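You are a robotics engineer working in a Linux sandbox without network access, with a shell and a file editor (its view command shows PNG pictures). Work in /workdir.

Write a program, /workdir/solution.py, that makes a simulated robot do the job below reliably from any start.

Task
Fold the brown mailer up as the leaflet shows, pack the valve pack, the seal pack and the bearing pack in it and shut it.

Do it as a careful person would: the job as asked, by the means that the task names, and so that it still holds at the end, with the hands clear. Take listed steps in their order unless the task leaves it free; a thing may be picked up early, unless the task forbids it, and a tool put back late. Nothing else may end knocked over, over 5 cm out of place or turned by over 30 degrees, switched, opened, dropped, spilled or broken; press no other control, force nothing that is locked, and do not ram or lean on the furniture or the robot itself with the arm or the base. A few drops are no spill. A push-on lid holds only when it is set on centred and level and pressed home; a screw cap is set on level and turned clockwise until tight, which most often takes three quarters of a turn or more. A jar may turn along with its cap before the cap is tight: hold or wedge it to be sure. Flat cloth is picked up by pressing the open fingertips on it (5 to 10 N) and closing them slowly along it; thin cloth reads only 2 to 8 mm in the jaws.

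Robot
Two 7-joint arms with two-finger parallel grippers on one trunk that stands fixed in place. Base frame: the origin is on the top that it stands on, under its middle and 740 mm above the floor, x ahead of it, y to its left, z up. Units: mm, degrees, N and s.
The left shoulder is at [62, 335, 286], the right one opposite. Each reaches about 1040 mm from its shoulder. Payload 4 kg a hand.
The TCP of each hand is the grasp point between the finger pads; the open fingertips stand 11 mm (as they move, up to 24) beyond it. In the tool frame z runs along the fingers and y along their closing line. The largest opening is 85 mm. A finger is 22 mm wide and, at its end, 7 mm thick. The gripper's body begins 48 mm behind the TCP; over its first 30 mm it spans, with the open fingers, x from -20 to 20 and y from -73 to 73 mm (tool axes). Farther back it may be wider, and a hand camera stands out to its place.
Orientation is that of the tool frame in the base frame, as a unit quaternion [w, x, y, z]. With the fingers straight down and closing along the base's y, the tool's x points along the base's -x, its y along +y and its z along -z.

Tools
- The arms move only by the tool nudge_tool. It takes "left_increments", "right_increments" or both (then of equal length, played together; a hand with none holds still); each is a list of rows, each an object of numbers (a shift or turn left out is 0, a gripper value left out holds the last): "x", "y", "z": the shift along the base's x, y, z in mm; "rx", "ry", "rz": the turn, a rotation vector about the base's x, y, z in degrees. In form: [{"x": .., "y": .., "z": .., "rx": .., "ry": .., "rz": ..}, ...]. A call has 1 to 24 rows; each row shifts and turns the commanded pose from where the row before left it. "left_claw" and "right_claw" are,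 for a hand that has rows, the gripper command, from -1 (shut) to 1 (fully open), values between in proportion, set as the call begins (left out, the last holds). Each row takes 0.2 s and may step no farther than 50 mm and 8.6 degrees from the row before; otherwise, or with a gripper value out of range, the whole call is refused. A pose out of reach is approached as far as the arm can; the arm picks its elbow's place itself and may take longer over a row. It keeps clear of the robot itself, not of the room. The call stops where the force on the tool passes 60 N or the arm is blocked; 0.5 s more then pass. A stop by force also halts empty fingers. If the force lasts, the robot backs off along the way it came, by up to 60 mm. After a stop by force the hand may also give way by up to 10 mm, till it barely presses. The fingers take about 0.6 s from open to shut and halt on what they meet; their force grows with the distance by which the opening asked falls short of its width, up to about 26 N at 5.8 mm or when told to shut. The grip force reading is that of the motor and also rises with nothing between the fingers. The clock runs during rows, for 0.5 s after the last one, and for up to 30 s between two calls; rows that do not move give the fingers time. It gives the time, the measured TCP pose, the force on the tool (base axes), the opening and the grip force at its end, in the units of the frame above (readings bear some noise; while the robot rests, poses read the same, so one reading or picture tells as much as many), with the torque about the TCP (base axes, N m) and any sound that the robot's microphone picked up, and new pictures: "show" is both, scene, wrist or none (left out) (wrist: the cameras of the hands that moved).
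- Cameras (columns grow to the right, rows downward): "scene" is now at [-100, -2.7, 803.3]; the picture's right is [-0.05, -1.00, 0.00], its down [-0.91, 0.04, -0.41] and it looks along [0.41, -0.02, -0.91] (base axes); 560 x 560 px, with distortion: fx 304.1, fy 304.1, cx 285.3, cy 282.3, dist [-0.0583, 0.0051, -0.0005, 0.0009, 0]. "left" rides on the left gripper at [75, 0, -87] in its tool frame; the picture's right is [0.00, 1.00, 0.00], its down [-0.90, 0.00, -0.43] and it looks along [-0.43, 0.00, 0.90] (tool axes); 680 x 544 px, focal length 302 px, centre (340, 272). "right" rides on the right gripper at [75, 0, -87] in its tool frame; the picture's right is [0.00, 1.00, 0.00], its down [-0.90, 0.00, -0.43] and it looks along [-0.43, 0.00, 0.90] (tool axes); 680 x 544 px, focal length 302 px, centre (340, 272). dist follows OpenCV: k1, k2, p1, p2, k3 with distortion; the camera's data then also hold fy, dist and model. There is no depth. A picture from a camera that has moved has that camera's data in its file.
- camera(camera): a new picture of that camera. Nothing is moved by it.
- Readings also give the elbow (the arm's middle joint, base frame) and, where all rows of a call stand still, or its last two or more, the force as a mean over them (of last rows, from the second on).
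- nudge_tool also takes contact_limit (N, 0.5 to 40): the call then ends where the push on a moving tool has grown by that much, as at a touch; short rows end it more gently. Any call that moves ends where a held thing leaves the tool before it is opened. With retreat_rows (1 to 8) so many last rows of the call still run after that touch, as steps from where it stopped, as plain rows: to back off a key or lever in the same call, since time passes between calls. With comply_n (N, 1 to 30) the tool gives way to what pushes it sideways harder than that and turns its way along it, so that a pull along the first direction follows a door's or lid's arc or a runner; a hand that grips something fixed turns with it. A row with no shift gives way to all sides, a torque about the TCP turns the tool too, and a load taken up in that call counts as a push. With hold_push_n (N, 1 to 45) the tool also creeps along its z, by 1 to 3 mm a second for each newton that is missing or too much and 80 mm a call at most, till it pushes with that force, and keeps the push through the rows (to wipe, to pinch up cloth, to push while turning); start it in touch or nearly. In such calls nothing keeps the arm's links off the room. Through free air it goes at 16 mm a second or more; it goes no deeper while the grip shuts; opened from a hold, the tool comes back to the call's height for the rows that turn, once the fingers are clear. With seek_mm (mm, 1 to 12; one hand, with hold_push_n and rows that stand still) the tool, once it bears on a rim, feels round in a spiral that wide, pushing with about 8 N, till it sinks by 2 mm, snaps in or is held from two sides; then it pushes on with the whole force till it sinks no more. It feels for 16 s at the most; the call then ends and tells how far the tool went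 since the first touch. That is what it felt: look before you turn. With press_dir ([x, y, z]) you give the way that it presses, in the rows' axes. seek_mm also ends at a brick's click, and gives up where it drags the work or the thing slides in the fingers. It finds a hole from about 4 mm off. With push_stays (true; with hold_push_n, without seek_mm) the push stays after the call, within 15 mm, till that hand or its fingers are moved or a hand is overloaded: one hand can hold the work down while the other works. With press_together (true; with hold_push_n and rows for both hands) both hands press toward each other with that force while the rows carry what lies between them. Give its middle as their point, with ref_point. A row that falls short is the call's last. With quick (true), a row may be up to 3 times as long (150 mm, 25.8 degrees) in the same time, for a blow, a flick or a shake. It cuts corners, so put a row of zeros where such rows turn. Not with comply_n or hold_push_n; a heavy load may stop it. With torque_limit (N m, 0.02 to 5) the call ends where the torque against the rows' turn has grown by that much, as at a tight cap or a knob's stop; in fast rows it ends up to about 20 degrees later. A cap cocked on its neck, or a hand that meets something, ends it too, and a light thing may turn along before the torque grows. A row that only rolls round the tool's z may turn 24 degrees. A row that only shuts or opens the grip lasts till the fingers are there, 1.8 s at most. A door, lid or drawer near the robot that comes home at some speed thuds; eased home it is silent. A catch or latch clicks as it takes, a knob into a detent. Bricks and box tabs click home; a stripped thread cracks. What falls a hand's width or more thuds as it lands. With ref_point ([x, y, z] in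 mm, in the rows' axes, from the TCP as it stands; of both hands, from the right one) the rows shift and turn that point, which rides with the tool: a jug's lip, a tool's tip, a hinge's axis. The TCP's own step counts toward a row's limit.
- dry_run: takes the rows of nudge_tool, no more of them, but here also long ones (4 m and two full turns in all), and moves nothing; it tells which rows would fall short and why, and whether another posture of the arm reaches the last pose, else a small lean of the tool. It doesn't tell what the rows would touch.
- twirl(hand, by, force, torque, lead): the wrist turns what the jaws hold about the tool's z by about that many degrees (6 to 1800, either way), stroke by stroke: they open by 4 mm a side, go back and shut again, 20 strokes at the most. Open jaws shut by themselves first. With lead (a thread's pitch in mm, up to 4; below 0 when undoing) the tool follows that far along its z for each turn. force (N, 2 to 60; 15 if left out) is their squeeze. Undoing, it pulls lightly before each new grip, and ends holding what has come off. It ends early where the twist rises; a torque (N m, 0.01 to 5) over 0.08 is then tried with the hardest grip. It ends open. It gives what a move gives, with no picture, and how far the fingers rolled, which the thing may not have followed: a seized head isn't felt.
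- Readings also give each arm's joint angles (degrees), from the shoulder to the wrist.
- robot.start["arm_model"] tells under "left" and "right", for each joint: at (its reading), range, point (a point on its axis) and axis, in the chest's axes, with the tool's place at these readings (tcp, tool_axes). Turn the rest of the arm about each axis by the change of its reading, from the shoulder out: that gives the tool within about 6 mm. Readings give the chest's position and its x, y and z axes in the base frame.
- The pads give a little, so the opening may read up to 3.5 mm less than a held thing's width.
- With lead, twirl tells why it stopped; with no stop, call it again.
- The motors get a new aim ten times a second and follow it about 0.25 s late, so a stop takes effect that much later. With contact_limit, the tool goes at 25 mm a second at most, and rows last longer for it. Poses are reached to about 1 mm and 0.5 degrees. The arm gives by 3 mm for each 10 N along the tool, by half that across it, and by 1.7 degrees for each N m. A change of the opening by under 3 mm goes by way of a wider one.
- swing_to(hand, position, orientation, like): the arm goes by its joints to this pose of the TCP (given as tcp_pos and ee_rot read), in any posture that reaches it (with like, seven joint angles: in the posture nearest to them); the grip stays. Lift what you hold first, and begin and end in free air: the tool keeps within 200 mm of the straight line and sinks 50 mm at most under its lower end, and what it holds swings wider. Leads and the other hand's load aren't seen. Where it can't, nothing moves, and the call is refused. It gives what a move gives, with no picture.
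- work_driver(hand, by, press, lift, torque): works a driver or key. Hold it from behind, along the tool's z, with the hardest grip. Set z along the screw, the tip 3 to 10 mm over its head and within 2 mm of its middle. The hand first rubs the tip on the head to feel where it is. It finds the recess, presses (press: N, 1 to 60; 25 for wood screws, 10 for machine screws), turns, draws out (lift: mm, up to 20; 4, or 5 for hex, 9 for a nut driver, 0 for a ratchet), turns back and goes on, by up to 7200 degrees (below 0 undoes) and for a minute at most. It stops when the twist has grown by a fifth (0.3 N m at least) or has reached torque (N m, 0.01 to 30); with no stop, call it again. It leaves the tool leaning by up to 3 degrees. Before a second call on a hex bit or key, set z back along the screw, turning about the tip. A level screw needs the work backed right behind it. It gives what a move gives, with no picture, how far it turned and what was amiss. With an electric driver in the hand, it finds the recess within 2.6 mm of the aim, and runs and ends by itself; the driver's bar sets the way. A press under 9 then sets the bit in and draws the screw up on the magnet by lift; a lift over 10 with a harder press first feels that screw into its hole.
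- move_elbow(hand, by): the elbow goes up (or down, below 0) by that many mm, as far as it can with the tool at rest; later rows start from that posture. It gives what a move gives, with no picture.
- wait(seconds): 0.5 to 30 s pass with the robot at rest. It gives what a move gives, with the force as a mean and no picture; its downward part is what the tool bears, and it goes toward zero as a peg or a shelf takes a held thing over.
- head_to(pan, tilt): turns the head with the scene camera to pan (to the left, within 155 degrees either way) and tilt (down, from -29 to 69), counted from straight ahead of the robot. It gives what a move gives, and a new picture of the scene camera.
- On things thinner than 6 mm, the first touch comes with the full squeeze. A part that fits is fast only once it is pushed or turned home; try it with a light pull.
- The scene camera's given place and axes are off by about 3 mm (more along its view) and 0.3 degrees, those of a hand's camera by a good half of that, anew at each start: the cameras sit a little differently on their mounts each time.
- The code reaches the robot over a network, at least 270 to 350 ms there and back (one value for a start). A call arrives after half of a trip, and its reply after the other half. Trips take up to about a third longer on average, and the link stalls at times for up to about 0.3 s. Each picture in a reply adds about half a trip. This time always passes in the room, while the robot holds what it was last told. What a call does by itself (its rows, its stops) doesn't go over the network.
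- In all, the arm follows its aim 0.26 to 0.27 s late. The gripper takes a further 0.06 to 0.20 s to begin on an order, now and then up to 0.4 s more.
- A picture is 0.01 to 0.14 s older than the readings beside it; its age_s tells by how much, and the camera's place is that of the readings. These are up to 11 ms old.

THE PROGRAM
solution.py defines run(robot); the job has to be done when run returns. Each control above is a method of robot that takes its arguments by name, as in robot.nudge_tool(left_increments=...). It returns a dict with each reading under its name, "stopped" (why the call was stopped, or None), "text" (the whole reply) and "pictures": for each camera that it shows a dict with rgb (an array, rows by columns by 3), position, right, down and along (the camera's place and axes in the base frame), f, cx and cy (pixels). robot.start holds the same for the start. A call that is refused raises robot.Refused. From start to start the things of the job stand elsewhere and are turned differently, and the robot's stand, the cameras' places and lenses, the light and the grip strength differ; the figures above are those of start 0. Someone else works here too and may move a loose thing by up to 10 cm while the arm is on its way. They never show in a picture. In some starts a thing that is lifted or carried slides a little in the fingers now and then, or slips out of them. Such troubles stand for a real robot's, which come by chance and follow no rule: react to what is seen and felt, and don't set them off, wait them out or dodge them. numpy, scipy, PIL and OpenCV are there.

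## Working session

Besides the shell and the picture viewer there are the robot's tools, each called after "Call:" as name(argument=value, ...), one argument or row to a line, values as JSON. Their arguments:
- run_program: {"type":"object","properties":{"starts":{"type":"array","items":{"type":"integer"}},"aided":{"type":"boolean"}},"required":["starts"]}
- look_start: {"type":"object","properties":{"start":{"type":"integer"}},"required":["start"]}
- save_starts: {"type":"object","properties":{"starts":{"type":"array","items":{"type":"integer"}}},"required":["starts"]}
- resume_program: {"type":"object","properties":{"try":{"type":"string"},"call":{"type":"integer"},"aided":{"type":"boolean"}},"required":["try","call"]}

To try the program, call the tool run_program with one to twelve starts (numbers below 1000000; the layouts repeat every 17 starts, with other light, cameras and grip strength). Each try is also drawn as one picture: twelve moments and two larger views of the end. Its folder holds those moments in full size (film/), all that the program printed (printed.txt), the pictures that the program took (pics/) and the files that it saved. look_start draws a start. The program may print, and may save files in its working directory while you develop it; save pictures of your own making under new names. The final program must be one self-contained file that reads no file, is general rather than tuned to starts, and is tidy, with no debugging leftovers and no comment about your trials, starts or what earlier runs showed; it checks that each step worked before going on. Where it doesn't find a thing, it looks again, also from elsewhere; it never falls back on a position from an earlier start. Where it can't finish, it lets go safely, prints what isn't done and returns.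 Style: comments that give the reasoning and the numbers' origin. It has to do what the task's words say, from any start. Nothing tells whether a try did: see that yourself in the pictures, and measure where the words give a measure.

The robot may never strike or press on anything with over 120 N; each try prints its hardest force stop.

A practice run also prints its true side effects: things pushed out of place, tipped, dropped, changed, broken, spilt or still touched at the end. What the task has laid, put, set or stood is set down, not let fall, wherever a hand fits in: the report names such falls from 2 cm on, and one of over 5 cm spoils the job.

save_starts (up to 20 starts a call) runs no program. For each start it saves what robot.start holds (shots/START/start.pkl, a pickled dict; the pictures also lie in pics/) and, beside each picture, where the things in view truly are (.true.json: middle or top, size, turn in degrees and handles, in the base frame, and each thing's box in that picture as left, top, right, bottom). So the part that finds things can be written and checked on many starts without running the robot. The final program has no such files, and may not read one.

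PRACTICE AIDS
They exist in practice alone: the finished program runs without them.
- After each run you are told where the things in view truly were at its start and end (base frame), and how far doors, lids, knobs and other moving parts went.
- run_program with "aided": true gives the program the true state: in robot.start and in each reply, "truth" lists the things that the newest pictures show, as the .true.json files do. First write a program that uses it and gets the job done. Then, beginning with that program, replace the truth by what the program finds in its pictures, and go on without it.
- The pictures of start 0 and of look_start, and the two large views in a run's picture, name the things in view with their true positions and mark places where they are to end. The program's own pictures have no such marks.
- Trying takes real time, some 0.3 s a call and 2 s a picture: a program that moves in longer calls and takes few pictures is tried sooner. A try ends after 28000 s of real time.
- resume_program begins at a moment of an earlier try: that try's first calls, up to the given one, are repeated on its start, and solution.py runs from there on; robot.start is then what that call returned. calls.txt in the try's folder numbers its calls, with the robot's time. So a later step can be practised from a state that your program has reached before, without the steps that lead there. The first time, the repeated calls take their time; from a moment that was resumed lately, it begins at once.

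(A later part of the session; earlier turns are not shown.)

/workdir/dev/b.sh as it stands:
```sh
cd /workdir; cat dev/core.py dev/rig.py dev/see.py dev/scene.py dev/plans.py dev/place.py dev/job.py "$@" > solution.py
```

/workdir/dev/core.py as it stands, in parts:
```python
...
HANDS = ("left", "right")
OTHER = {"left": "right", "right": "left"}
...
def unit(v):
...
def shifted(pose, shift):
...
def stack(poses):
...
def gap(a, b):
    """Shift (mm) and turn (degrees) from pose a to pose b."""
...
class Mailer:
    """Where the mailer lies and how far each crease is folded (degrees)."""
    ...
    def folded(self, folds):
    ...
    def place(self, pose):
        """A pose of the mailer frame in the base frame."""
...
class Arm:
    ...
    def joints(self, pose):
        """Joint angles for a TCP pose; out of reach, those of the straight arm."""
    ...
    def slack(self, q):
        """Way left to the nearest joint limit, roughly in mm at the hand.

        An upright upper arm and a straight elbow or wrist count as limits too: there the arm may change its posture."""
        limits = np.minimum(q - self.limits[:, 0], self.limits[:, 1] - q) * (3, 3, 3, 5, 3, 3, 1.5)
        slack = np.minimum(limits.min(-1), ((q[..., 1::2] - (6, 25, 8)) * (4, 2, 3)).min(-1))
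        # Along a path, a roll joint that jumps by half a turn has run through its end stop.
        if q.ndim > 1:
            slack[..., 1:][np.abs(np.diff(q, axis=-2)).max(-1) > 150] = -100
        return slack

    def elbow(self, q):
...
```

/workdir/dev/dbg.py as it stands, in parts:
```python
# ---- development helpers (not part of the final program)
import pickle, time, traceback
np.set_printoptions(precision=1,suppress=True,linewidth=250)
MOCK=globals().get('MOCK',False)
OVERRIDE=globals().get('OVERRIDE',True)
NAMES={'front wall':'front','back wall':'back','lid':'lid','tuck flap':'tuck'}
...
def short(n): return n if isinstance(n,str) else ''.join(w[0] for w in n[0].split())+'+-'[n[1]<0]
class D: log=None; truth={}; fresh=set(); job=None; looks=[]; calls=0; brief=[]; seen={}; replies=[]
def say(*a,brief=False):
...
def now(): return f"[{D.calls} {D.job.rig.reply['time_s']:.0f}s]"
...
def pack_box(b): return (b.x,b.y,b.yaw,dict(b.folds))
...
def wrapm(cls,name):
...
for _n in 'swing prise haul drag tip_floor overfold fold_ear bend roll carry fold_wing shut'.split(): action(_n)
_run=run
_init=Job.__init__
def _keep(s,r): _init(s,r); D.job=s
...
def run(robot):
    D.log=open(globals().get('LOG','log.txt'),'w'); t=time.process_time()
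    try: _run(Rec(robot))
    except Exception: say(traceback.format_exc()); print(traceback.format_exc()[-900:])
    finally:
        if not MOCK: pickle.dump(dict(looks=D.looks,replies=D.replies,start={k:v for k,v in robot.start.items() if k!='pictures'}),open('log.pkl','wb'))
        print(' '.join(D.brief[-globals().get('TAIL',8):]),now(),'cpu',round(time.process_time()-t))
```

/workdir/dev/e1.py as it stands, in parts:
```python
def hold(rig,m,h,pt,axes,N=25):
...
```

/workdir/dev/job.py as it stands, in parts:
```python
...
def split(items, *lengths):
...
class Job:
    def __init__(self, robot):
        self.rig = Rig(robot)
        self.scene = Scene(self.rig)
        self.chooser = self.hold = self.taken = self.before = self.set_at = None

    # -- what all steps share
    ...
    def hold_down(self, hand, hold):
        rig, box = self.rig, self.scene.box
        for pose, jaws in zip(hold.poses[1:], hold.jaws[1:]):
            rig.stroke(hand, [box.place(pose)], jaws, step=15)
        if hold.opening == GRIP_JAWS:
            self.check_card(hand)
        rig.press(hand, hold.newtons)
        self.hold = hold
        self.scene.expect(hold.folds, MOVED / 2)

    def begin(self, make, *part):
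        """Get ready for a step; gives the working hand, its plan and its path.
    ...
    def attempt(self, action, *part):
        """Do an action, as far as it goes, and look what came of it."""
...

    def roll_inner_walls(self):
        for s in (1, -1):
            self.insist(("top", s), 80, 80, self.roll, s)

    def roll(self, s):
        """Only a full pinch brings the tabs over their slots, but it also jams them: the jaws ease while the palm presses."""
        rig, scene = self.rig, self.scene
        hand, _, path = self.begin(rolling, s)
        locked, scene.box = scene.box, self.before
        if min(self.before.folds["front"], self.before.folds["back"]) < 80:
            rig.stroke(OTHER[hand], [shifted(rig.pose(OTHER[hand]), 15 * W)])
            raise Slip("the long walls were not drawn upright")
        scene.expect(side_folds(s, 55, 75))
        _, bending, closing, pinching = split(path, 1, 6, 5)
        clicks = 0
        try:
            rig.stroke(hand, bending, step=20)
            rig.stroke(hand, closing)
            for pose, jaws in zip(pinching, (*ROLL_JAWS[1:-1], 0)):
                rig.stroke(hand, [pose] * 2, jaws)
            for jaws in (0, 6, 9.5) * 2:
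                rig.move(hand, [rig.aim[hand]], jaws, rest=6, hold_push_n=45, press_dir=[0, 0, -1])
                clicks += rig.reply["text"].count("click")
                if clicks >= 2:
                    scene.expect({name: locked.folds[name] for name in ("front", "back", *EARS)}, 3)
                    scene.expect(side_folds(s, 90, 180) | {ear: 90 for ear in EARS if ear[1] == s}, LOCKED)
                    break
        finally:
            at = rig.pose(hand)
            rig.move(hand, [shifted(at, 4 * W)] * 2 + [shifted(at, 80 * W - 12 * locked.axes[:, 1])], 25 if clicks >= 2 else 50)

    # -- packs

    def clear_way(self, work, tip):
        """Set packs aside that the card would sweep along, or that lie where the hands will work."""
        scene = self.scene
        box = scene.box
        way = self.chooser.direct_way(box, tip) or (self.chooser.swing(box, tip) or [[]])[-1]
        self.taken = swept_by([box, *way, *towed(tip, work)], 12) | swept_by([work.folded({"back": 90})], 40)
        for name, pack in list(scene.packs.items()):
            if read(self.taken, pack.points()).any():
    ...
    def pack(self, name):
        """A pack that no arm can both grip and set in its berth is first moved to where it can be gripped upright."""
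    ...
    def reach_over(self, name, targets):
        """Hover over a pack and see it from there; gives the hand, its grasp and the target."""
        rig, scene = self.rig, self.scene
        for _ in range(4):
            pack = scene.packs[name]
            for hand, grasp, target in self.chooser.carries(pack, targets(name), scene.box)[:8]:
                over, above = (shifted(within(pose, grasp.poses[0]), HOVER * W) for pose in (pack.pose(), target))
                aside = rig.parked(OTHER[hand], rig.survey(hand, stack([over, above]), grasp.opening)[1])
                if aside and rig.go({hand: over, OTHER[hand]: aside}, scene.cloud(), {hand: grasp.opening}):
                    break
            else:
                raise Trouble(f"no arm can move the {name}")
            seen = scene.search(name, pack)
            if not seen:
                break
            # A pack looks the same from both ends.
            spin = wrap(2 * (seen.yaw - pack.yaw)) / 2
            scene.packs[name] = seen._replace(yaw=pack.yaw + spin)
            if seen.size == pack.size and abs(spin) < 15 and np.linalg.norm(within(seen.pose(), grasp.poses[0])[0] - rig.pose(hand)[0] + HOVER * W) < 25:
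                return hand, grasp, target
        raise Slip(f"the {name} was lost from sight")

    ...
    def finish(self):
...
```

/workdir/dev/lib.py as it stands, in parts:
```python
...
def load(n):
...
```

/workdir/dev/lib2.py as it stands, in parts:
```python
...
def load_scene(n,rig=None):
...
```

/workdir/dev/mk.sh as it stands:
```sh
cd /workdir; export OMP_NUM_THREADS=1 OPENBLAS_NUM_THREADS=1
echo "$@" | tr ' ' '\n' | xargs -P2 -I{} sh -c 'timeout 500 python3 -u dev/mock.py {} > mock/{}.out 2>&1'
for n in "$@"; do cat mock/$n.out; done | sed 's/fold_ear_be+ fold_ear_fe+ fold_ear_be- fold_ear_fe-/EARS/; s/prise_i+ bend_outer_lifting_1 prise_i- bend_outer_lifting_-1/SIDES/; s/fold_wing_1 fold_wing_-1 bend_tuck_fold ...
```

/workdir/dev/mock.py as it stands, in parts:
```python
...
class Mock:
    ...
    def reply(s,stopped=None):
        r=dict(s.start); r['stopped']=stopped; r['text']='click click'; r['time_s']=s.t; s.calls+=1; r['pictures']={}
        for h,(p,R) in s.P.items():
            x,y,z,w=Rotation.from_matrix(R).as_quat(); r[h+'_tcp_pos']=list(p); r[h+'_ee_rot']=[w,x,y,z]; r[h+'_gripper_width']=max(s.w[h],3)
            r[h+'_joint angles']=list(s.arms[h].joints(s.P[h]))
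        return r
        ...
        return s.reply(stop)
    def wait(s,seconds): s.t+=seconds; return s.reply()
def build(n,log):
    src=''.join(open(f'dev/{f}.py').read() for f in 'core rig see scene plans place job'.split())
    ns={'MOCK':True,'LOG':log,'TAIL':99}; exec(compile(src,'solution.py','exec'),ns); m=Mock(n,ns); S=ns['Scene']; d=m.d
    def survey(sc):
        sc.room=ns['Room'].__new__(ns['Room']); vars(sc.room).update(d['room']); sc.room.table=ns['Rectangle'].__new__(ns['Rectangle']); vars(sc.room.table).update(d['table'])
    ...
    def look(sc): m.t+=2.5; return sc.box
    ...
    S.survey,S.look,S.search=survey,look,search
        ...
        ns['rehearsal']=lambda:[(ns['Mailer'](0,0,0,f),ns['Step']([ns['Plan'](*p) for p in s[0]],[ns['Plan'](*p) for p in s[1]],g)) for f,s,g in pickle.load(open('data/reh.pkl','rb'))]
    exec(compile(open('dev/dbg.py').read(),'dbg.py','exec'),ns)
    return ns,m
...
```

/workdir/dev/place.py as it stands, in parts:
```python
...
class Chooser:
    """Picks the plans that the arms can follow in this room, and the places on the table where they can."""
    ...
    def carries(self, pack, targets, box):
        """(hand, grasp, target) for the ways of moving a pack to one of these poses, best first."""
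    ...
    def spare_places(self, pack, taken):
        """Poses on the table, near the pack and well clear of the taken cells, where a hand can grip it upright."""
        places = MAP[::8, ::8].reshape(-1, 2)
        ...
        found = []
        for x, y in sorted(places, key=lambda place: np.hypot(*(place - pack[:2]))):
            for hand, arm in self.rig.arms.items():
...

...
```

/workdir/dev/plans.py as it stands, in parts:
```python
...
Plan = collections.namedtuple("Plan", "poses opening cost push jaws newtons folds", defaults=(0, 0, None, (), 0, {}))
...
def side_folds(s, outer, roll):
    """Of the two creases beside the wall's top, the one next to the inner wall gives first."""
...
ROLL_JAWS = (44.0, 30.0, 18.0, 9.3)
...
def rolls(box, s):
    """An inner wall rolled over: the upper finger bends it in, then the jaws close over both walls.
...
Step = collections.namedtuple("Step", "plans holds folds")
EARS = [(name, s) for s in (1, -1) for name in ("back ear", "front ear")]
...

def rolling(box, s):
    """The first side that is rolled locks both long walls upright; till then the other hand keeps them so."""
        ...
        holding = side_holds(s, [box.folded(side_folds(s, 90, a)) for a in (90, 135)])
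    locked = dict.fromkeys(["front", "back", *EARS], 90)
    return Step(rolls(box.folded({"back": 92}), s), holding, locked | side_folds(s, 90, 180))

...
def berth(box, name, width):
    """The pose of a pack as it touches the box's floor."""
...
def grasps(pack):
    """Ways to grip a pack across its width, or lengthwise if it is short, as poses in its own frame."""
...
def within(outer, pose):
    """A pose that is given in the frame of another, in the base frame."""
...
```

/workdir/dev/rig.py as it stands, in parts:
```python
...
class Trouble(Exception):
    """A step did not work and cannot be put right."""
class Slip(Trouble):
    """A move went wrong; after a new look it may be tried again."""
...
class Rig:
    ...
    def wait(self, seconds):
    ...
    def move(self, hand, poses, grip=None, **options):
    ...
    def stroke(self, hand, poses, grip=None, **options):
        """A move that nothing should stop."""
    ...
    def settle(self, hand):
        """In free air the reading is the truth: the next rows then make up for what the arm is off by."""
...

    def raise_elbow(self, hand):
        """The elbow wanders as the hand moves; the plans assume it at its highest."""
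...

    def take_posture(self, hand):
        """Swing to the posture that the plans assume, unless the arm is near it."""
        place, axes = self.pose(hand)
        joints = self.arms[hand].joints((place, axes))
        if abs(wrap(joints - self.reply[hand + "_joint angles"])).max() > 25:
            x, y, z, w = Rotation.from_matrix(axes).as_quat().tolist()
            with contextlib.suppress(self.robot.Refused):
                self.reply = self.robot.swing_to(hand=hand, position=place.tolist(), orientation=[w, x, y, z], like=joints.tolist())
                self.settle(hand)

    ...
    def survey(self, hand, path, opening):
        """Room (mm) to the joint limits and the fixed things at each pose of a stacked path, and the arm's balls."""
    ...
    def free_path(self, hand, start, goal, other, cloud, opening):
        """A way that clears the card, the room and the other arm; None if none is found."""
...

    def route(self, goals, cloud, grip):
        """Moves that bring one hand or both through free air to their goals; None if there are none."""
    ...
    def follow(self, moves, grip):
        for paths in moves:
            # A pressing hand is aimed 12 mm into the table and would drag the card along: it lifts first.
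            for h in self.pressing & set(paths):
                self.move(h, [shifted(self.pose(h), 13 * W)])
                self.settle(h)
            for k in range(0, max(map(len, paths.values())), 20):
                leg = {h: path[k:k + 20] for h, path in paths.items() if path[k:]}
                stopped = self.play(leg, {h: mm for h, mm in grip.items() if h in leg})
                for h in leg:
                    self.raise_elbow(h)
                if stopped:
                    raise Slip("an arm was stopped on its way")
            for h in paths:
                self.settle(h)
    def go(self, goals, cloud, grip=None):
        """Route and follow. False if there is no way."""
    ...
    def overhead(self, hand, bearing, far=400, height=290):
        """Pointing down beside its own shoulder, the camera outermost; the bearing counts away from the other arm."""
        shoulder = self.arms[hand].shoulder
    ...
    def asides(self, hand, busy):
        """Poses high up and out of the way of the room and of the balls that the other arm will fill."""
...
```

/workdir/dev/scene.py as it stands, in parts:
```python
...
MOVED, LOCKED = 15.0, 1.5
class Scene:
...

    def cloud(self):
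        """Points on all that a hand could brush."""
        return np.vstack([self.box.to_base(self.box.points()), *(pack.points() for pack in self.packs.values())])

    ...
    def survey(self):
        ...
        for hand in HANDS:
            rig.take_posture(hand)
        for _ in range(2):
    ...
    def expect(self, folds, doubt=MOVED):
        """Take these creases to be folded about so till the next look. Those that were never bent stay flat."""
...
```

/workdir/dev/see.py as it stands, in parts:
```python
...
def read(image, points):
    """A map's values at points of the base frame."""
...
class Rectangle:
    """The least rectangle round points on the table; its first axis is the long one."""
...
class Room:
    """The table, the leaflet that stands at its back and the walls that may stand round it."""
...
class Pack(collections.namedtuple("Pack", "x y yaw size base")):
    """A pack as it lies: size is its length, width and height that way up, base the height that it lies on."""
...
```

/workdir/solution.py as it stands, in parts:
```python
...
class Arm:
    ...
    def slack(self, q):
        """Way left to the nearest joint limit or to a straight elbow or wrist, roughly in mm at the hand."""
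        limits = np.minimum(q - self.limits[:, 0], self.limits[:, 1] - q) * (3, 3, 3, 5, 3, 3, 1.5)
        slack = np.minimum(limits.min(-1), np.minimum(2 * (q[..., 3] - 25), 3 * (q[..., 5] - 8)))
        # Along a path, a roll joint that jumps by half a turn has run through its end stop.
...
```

```bash
cd /workdir; grep -n "pkl" dev/e*.py | head -5; python3 - <<'EOF'
def sub(f,a,b,n=1):
    s=open(f).read(); assert s.count(a)>=1,(f,a); open(f,'w').write(s.replace(a,b) if n==0 else s.replace(a,b,n))
s=open('dev/job.py').read()
a=s.index('    def roll_inner_walls'); b=s.index('    # -- packs')
s=s[:a]+'''    def roll_inner_walls(self):
        """Each of a wall's two tabs clicks home. Failing the clicks, a wall that stays upright by itself is locked too."""
        for s in (1, -1):
            self.clicks = 0
            for _ in range(4):
                self.attempt(self.roll, s)
                if self.clicks >= 2:
                    break
            else:
                if self.scene.box.folds["outer", s] < 82:
                    raise Trouble("an inner wall does not stay in its slots")
                self.expect_locked(s)

    def expect_locked(self, s):
        self.scene.expect(UPRIGHT, 3)
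        self.scene.expect(side_folds(s, 90, 180) | {ear: 90 for ear in EARS if ear[1] == s}, LOCKED)

    def roll(self, s):
        """Only a full pinch brings the tabs over their slots, but it also jams them: the jaws ease while the palm presses."""
        rig, scene = self.rig, self.scene
        free = scene.box
        hand, _, path = self.begin(rolling, s)
        scene.box = self.before
        _, bending, closing, pinching = split(path, 1, 6, 5)
        try:
            if min(scene.box.folds[name] for name in UPRIGHT) < 80:
                raise Slip("the long walls were not drawn upright")
            rig.stroke(hand, bending, step=20)
            rig.stroke(hand, closing)
            for pose, jaws in zip(pinching, (*ROLL_JAWS[1:-1], 0)):
                rig.stroke(hand, [pose] * 2, jaws)
            for jaws in (0, 6, 9.5) * 2:
                rig.move(hand, [rig.aim[hand]], jaws, rest=6, hold_push_n=45, press_dir=[0, 0, -1])
                self.clicks += rig.reply["text"].count("click")
                if self.clicks >= 2:
                    break
        finally:
            at = rig.pose(hand)
            rig.move(hand, [shifted(at, 4 * W)] * 2 + [shifted(at, 80 * W - 12 * free.axes[:, 1])], 25 if self.clicks >= 2 else 50)
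            if self.clicks >= 2:
                self.expect_locked(s)
            else:
                rig.lift_off(OTHER[hand], 25)
                scene.expect({name: free.folds[name] for name in self.hold.folds} | side_folds(s, 55, 75))

'''+s[b:]
s=s.replace('self.chooser = self.hold = self.taken = self.before = self.set_at = None','self.chooser = self.hold = self.taken = self.before = self.set_at = None\n        self.clicks = 0')
s=s.replace('self.scene.expect(hold.folds, MOVED / 2)','self.scene.expect(hold.folds)')
open('dev/job.py','w').write(s)
sub('dev/plans.py','''    locked = dict.fromkeys(["front", "back", *EARS], 90)
    return Step(rolls(box.folded({"back": 92}), s), holding, locked | side_folds(s, 90, 180))''','''    locked = UPRIGHT | {ear: 90 for ear in EARS if ear[1] == s} | side_folds(s, 90, 180)
    return Step(rolls(box.folded({"back": 92}), s), holding, locked)''')
sub('dev/plans.py','''def rolling(box, s):''','''UPRIGHT = {"front": 90, "back": 90}


def rolling(box, s):''')
sub('dev/plans.py','''    return Step(rolls(''','''    return Step(rolls(''')
sub('dev/rig.py','''            # A pressing hand is aimed 12 mm into the table and would drag the card along: it lifts first.
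            for h in self.pressing & set(paths):
                self.move(h, [shifted(self.pose(h), 13 * W)])
                self.settle(h)
''','''            for h in self.pressing & set(paths):
                self.lift_off(h)
''')
sub('dev/rig.py','''    def raise_elbow(self, hand):''','''    def lift_off(self, hand, mm=13):
        """A pressing hand is aimed 12 mm into the table and would drag the card along: it lifts straight up first."""
        self.move(hand, [shifted(self.pose(hand), mm * W)])
        self.settle(hand)

    def raise_elbow(self, hand):''')
sub('dev/job.py','''        self.scene.expect(UPRIGHT, 3)
''','''        self.scene.expect(UPRIGHT | {ear: min(self.scene.box.folds[ear], 100) for ear in EARS}, 3)
''')
# debug: snapshots and resume
s=open('dev/dbg.py').read()
s=s.replace("OVERRIDE=globals().get('OVERRIDE',True)","OVERRIDE=globals().get('OVERRIDE',False)")
s=s.replace('''_run=run
''','''@wrapm(Rig,'raise_elbow')
def _(old,s,h):
    c,t=D.calls,s.reply['time_s']; off=lambda: np.linalg.norm(s.arms[h].elbow(s.arms[h].joints(s.pose(h)))-s.reply[h+'_elbow']); a=off(); p=s.pose(h)
    old(s,h)
    if D.calls>c or a>60: say('    elbow',now(),h,round(a),'->',round(off()),f"{s.reply['time_s']-t:.1f}s tool {gap(p,s.pose(h))[0]:.1f}",s.reply['stopped'] or '')
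def snap(j):
    sc,r=j.scene,j.rig
    if MOCK or not sc.box: return
    D.snaps[D.calls]=dict(box=pack_box(sc.box),doubts=dict(sc.doubts),packs={n:tuple(p) for n,p in sc.packs.items()},eyes=(sc.eyes.mounts,sc.eyes.doubt,dict(sc.eyes.levels)),
        rig={k:copy.deepcopy(getattr(r,k)) for k in 'aim opening pressing gripping laden'.split()},hold=j.hold and tuple(j.hold),reply={k:v for k,v in r.reply.items() if k!='pictures'})
    D.snaps['taken']=j.taken
for _n in ('attempt','pack'):
    @wrapm(Job,_n)
    def _(old,s,*a):
        snap(s); return old(s,*a)
def restore(robot,folder,call):
    L=pickle.load(open(f'/workdir/runs/{folder}/log.pkl','rb')); d=L['snaps'][call]; S=pickle.load(open(f'/workdir/runs/{folder}/scene.pkl','rb')); pickle.dump(S,open('scene.pkl','wb'))
    robot.start=L['start']; D.calls=call
    j=Job(robot); sc,r=j.scene,j.rig; vars(r).update(d['rig']); r.reply=d['reply']; j.hold=d['hold'] and Plan(*d['hold']); j.taken=L['snaps']['taken']
    sc.room=Room.__new__(Room); vars(sc.room).update(S['room']); sc.room.table=Rectangle.__new__(Rectangle); vars(sc.room.table).update(S['table']); r.obstacles.append(lambda p: sc.room.gap(p))
    sc.box=Mailer(*d['box']); sc.doubts=d['doubts']; sc.packs={n:Pack(*p) for n,p in d['packs'].items()}; sc.eyes.mounts,sc.eyes.doubt,sc.eyes.levels=d['eyes']; j.chooser=Chooser(r,sc.room)
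    return j
def resumed(robot):
    j=restore(robot,*RESUME[:2])
    try: RESUME[2](j)
    except Trouble as e: print('Stopped',e)
    j.finish()
_run=resumed if 'RESUME' in globals() else run
''')
s=s.replace('import pickle, time, traceback','import pickle, time, traceback, copy').replace('replies=[]','replies=[]; snaps={}')
s=s.replace("pickle.dump(dict(looks=D.looks,replies=D.replies,start={k:v for k,v in robot.start.items() if k!='pictures'})","pickle.dump(dict(looks=D.looks,replies=D.replies,snaps=D.snaps,start={k:v for k,v in D.job.rig.robot.start.items() if k!='pictures'})")
s=s.replace("if n in D.fresh}","if n in D.fresh}")
open('dev/dbg.py','w').write(s)
sub('dev/mock.py',"            r[h+'_joint angles']=list(s.arms[h].joints(s.P[h]))","            r[h+'_joint angles']=list(s.arms[h].joints(s.P[h])); r[h+'_elbow']=s.arms[h].elbow(s.arms[h].joints(s.P[h]))")
sub('dev/mock.py',"    def wait(s,","    def move_elbow(s,**k): return s.reply()\n    def wait(s,")
EOF
python3 dev/mkreh.py; time sh dev/mk.sh 12 10 4 16 8 9
```

```text
dev/e4.py:19:        pickle.dump(dict(table=vars(T),room={k:v for k,v in vars(sc.room).items() if k!='table'},box=(sc.box.x,sc.box.y,sc.box.yaw),packs={n:tuple(p) for n,p in sc.packs.items()},reply=r),open('scene.pkl','wb'))
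dev/e4.py:20:    finally: pickle.dump(robot.log,open('log.pkl','wb'))
[(160, 172), (47, 128), (110, 126), (43, 107), (110, 105), (10, 105), (9, 105), (10, 86), (9, 86), (6, 6), (6, 33), (70, 50), (70, 50), (36, 8), (36, 8)] 24.071690320968628
start 12: bearing-sp prise_front haul drag tip_floor !!(the other hand cannot leave the lid)@38 !!(the other hand cannot leave the lid)@38 haul drag BOX valve-IN seal-sp seal-IN bearing-IN FLAPS shut [221 654s] cpu 156
start 10: valve-sp seal-sp swing prise_front haul drag tip_floor !!(the other hand cannot leave the lid)@54 !!(the other hand cannot leave the lid)@54 haul drag BOX valve-IN seal-IN bearing-IN FLAPS shut [224 677s] cpu 128
start 4: valve-sp seal-sp WALLS BOX valve-IN seal-IN bearing-IN FLAPS shut [221 661s] cpu 116
start 16: Stopped: no arm can move the bearing pack. Not done: pack the three packs; fold the lid's wings and tuck flap; shut the lid.
bearing-sp prise_front haul drag tip_floor !!(the other hand cannot leave the lid)@34 !!(the other hand cannot leave the lid)@34 haul drag BOX valve-IN seal-IN bearing-sp !!(no arm can move the bearing pack)@160 [161 461s] cpu 119
start 8: bearing-sp prise_front haul drag tip_floor !!(the other hand cannot leave the lid)@35 !!(the other hand cannot leave the lid)@35 BOX valve-IN seal-sp seal-IN bearing-IN FLAPS shut [212 628s] cpu 180
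start 9: valve-sp WALLS BOX valve-IN seal-sp seal-IN bearing-IN FLAPS shut [215 636s] cpu 109
real	7m8.536s
user	13m24.693s
sys	0m9.490s
```

```bash
cd /workdir; grep -B6 "cannot leave" mock/12.txt | cut -c1-200 | head -30; tail -12 mock/16.txt | cut -c1-200; grep -n "grasp" mock/16.txt | cut -c1-200
```

```text
   margins left [[32.6 36.3  3.8  4.2]] [[ 31.2 201.8  25.  266.1]]
  route FAILED 10 {'left': array([436., 467., 290.])}
   margins left [[32.6 36.3  3.8  4.2]] [[ 31.2 201.8  25.  266.1]]
  route FAILED 11 {'left': array([317., 636., 290.])}
   margins left [[32.6 36.3  3.8  4.2]] [[ 31.2 201.8  25.  266.1]]
  route FAILED 10 {'left': array([-140.,  676.,  290.])}
  !! Slip the other hand cannot leave the lid [38 112s]
  !! Slip the other hand cannot leave the lid [38 112s]
roll 1 [112 329s]
  way[114 338s] 27 left lean(45,-8,-v)@[209.  -8.  77.] hold lean(-0,-0,+u)@[-89.   0.  48.]
roll -1 [126 362s]
  way[129 372s] 25 right lean(-45,-8,-v)@[-209.   -8.   77.] hold lean(-0,-0,+u)@[ 70. -10.   4.]
carry valve pack berths [138 393s]
  search [140 401s] 0 valve pack [ 200. -694.   46.] (85, 40, 20) true None
  grasp right (40,) lean(-0,-0,-u)@[0. 0. 7.] to [356. -56.  10.]
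carry seal pack berths [149 425s]
  search [151 432s] 0 seal pack [  29. -637.   75.] (60, 45, 17) true None
  grasp right (45,) lean(-15,-0,-u)@[1. 0. 4.] to [380.  54.  11.]
carry bearing pack spare_places [160 458s]
  !! Trouble no arm can move the bearing pack [160 458s]
7:  grasp left (35,) lean(-0,-0,-u)@[0. 0. 5.] to [-164.   76.    0.]
49:  grasp right (40,) lean(-0,-0,-u)@[0. 0. 7.] to [356. -56.  10.]
52:  grasp right (45,) lean(-15,-0,-u)@[1. 0. 4.] to [380.  54.  11.]
```

```bash
cd /workdir
sed -i 's/(q\[..., 1::2\] - (6, 25, 8)) \* (4, 2, 3)/(q[..., 1::2] - (0, 25, 8)) * (4, 2, 3)/' dev/core.py; cat > dev/q4.py <<'EOF'
exec(open('/workdir/dev/lib2.py').read())
sc=load_scene(16); ch=Chooser(sc.rig,sc.room); rig=sc.rig
print(sc.packs['bearing pack'], vars(sc.room.table))
for h in HANDS: print(h,[(p[0].round(),rig.arms[h].joints(p).round()[1]) for p in rig.asides(h,None)])
box=Mailer(345,0,90,UPRIGHT|side_folds(1,90,180)|side_folds(-1,90,180)|{e:90 for e in EARS})
out=unit((-164,76,0)-rig.arms['left'].shoulder*(1,1,0)); pack=Pack(-164,76,np.degrees(np.arctan2(out[1],out[0])),(75,35,17),0)
print(ch.carries(pack,[berth(box,'bearing pack',35)],box))
for g in grasps(pack)[:6]:
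    take=within(pack.pose(),g.poses[0]); p=stack([shifted(take,85*W),take]); print(rig.survey('left',p,g.opening)[0],rig.arms['left'].joints(p).round())
EOF
python3 dev/q4.py; head -8 mock/16.txt | cut -c1-200
```

```text
Pack(x=257.0, y=51.0, yaw=77.0, size=(75, 35, 17), base=0) {'middle': array([   9.76, -304.55]), 'half': array([709.74, 399.74]), 'yaw': 89.82261657714844, 'axes': array([[ 0., -1.],
       [ 1.,  0.]])}
left [(array([450., 240., 290.]), np.float64(14.0)), (array([436., 467., 290.]), np.float64(14.0)), (array([366.,  73., 290.]), np.float64(14.0))]
right [(array([ 450., -240.,  290.]), np.float64(14.0)), (array([ 436., -467.,  290.]), np.float64(14.0)), (array([ 317., -637.,  290.]), np.float64(14.0)), (array([366., -73., 290.]), np.float64(14.0)), (array([ 129., -724.,  290.]), np.float64(14.0)), (array([-140., -677.,  290.]), np.float64(14.0))]
[('left', Plan(poses=[(array([ 0.  ,  0.  , 28.93]), array([[ 1.,  0.,  0.],
       [ 0., -1.,  0.],
       [ 0.,  0., -1.]]))], opening=61, cost=0.0, push=None, jaws=(35,), newtons=0, folds={}), (array([348.,  -1.,   3.]), array([[ 1.,  0.,  0.],
       [-0.,  1.,  0.],
       [ 0.,  0.,  1.]]))), ('left', Plan(poses=[(array([ 5.94,  0.  , 28.15]), array([[ 0.97,  0.  , -0.26],
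       [ 0.  , -1.  ,  0.  ],
       [-0.26,  0.  , -0.97]]))], opening=61, cost=5.0, push=None, jaws=(35,), newtons=0, folds={}), (array([348.,  -1.,   3.]), array([[ 1.,  0.,  0.],
       [-0.,  1.,  0.],
       [ 0.,  0.,  1.]]))), ('right', Plan(poses=[(array([ 5.94,  0.  , 28.15]), array([[ 0.97,  0.  , -0.26],
       [ 0.  , -1.  ,  0.  ],
       [-0.26,  0.  , -0.97]]))], opening=61, cost=5.0, push=None, jaws=(35,), newtons=0, folds={}), (array([348.,  -1.,   3.]), array([[ 1.,  0.,  0.],
       [-0.,  1.,  0.],
       [ 0.,  0.,  1.]]))), ('right', Plan(poses=[(array([ 5.94,  0.  , 28.15]), array([[-0.97,  0.  , -0.26],
       [ 0.  ,  1.  ,  0.  ],
       [ 0.26,  0.  , -0.97]]))], opening=61, cost=5.0, push=None, jaws=(35,), newtons=0, folds={}), (array([348.,  -1.,   3.]), array([[ 1.,  0.,  0.],
       [-0.,  1.,  0.],
       [ 0.,  0.,  1.]]))), ('left', Plan(poses=[(array([11.47,  0.  , 26.36]), array([[ 0.87,  0.  , -0.5 ],
       [ 0.  , -1.  ,  0.  ],
       [-0.5 ,  0.  , -0.87]]))], opening=61, cost=10.0, push=None, jaws=(35,), newtons=0, folds={}), (array([348.,  -1.,   3.]), array([[ 1.,  0.,  0.],
       [-0.,  1.,  0.],
       [ 0.,  0.,  1.]]))), ('right', Plan(poses=[(array([11.47,  0.  , 26.36]), array([[ 0.87,  0.  , -0.5 ],
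       [ 0.  , -1.  ,  0.  ],
       [-0.5 ,  0.  , -0.87]]))], opening=61, cost=10.0, push=None, jaws=(35,), newtons=0, folds={}), (array([348.,  -1.,   3.]), array([[ 1.,  0.,  0.],
       [-0.,  1.,  0.],
       [ 0.,  0.,  1.]]))), ('right', Plan(poses=[(array([11.47,  0.  , 26.36]), array([[-0.87,  0.  , -0.5 ],
       [ 0.  ,  1.  ,  0.  ],
       [ 0.5 ,  0.  , -0.87]]))], opening=61, cost=10.0, push=None, jaws=(35,), newtons=0, folds={}), (array([348.,  -1.,   3.]), array([[ 1.,  0.,  0.],
       [-0.,  1.,  0.],
       [ 0.,  0.,  1.]])))]
[45.42 33.93] [[131.  21.   0. 123.   0.  36.  -0.]
 [131.  34.   0. 127.   0.  19.  -0.]]
[-7.5 -7.5] [[ 131.   21.    0.  123.    0.   36. -180.]
 [ 131.   34.    0.  127.    0.   19. -180.]]
[35.54 30.18] [[131.  31.   0. 108.   0.  57.  -0.]
 [131.  41.   0. 111.   0.  43.  -0.]]
[-7.5 -7.5] [[ 131.   31.    0.  108.    0.   57. -180.]
 [ 131.   41.    0.  111.    0.   43. -180.]]
[  12.18 -100.  ] [[ 131.   15.    0.  138.    0.   12.   -0.]
 [ 131.   33.    0.  143.  180.   10. -180.]]
[  -7.5 -100. ] [[ 131.   15.    0.  138.    0.   12. -180.]
 [ 131.   33.    0.  143.  180.   10.   -0.]]
  valve pack [ 200. -694.   46.] (85, 40, 20) true None
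  seal pack [  29. -637.   75.] (60, 45, 17) true None
  bearing pack [257.  51.  77.] (75, 35, 17) true None
places [ 249. -282.  110.] [365   0  78] [365.   0.  63.] cpu 23
carry bearing pack spare_places [1 4s]
  search [2 6s] 0 bearing pack [257.  51.  77.] (75, 35, 17) true None
  grasp left (35,) lean(-0,-0,-u)@[0. 0. 5.] to [-164.   76.    0.]
   margins left [[ 62.7 226.9  25.   90. ]] [[ 45.4 329.   25.   90. ]]
```

```bash
cd /workdir; python3 - <<'EOF'
def sub(f,a,b,n=1):
    s=open(f).read(); assert s.count(a)>=1,(f,a); open(f,'w').write(s.replace(a,b) if n==0 else s.replace(a,b,n))
sub('dev/place.py','''key=lambda place: np.hypot(*(place - pack[:2]))):''','''key=lambda place: np.hypot(*(place - pack[:2])) + max(120 - place[0], 0)):''')
sub('dev/place.py','''        """Poses on the table, near the pack and well clear of the taken cells, where a hand can grip it upright."""''','''        """Poses on the table, well clear of the taken cells, where a hand can grip the pack upright: near it, and rather in front."""''')
sub('dev/job.py','''                if aside and rig.go({hand: over, OTHER[hand]: aside}, scene.cloud(), {hand: grasp.opening}):
                    break
''','''                if (aside and rig.can_carry(hand, over, above, aside, scene.cloud(without=name))
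                        and rig.go({hand: over, OTHER[hand]: aside}, scene.cloud(), {hand: grasp.opening})):
                    break
''')
sub('dev/scene.py','''    def cloud(self):''','''    def cloud(self, without=None):''')
sub('dev/scene.py','for pack in self.packs.values())])','for name, pack in self.packs.items() if name != without)])')
sub('dev/rig.py','''    def route(self, goals, cloud, grip):''','''    def can_carry(self, hand, start, goal, other, cloud):
        """Whether there is a way for a hand with a pack in it while the other hand is at that pose."""
        self.laden.add(hand)
        path = self.free_path(hand, start, goal, self.survey(OTHER[hand], stack([other]), 85)[1], cloud, 60)
        self.laden.remove(hand)
        return path is not None

    def route(self, goals, cloud, grip):''')
sub('dev/rig.py','''                for h in leg:
                    self.raise_elbow(h)
''','''                for h in leg:
                    self.raise_elbow(h)
                    if self.pose(h)[0][2] > 250 and not self.laden:
                        self.take_posture(h, 90)
''')
sub('dev/rig.py','''    def take_posture(self, hand):
        """Swing to the posture that the plans assume, unless the arm is near it."""''','''    def take_posture(self, hand, within):
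        """Swing to the posture that the plans assume, unless all joints are within so many degrees of it."""''')
sub('dev/rig.py','''"_joint angles"])).max() > 25:''','''"_joint angles"])).max() > within:''')
sub('dev/scene.py','rig.take_posture(hand)','rig.take_posture(hand, 25)')
sub('dev/rig.py','''                self.reply = self.robot.swing_to(hand=hand, position=place.tolist(), orientation=[w, x, y, z], like=joints.tolist())
''','''                self.reply = self.robot.swing_to(hand=hand, position=place.tolist(), orientation=[w, x, y, z], like=joints.tolist())
''')
EOF
time sh dev/mk.sh 12 10 16 8
```

```text
start 12: WALLS BOX valve-IN seal-sp seal-IN bearing-IN FLAPS shut [213 634s] cpu 66
start 10: valve-sp seal-sp swing WALLS BOX valve-IN seal-IN bearing-IN FLAPS shut [226 689s] cpu 108
start 16: bearing-sp WALLS BOX valve-IN seal-IN bearing-IN FLAPS shut [216 644s] cpu 69
start 8: valve-sp seal-sp prise_front haul drag tip_floor !!(the other hand cannot leave the lid)@48 !!(the other hand cannot leave the lid)@48 haul drag BOX valve-IN seal-IN bearing-IN FLAPS shut [217 635s] cpu 166
real	4m38.103s
user	6m48.428s
sys	0m4.527s
```

```bash
cd /workdir; python3 - <<'EOF'
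def sub(f,a,b,n=1):
    s=open(f).read(); assert s.count(a)>=1,(f,a); open(f,'w').write(s.replace(a,b) if n==0 else s.replace(a,b,n))
sub('dev/core.py','''        """Way left to the nearest joint limit, roughly in mm at the hand.

        An upright upper arm and a straight elbow or wrist count as limits too: there the arm may change its posture."""''','''        """Way left to the nearest joint limit or to a straight elbow or wrist, roughly in mm at the hand."""''')
sub('dev/core.py','''((q[..., 1::2] - (0, 25, 8)) * (4, 2, 3)).min(-1))''','''np.minimum(2 * (q[..., 3] - 25), 3 * (q[..., 5] - 8)))''')
sub('dev/rig.py','''        """Pointing down beside its own shoulder, the camera outermost; the bearing counts away from the other arm."""''','''        """Pointing down, the camera outermost; the bearing counts from its own shoulder, away from the other arm.

        Any nearer, the upper arm would stand upright, and there the arm may change its posture."""''')
EOF
sh dev/b.sh dev/dbg.py; (sh dev/mk.sh 8 0 3 5 6 7 11 13 15 > mock/batch.out 2>&1 &)
```

```text
(no output)
```

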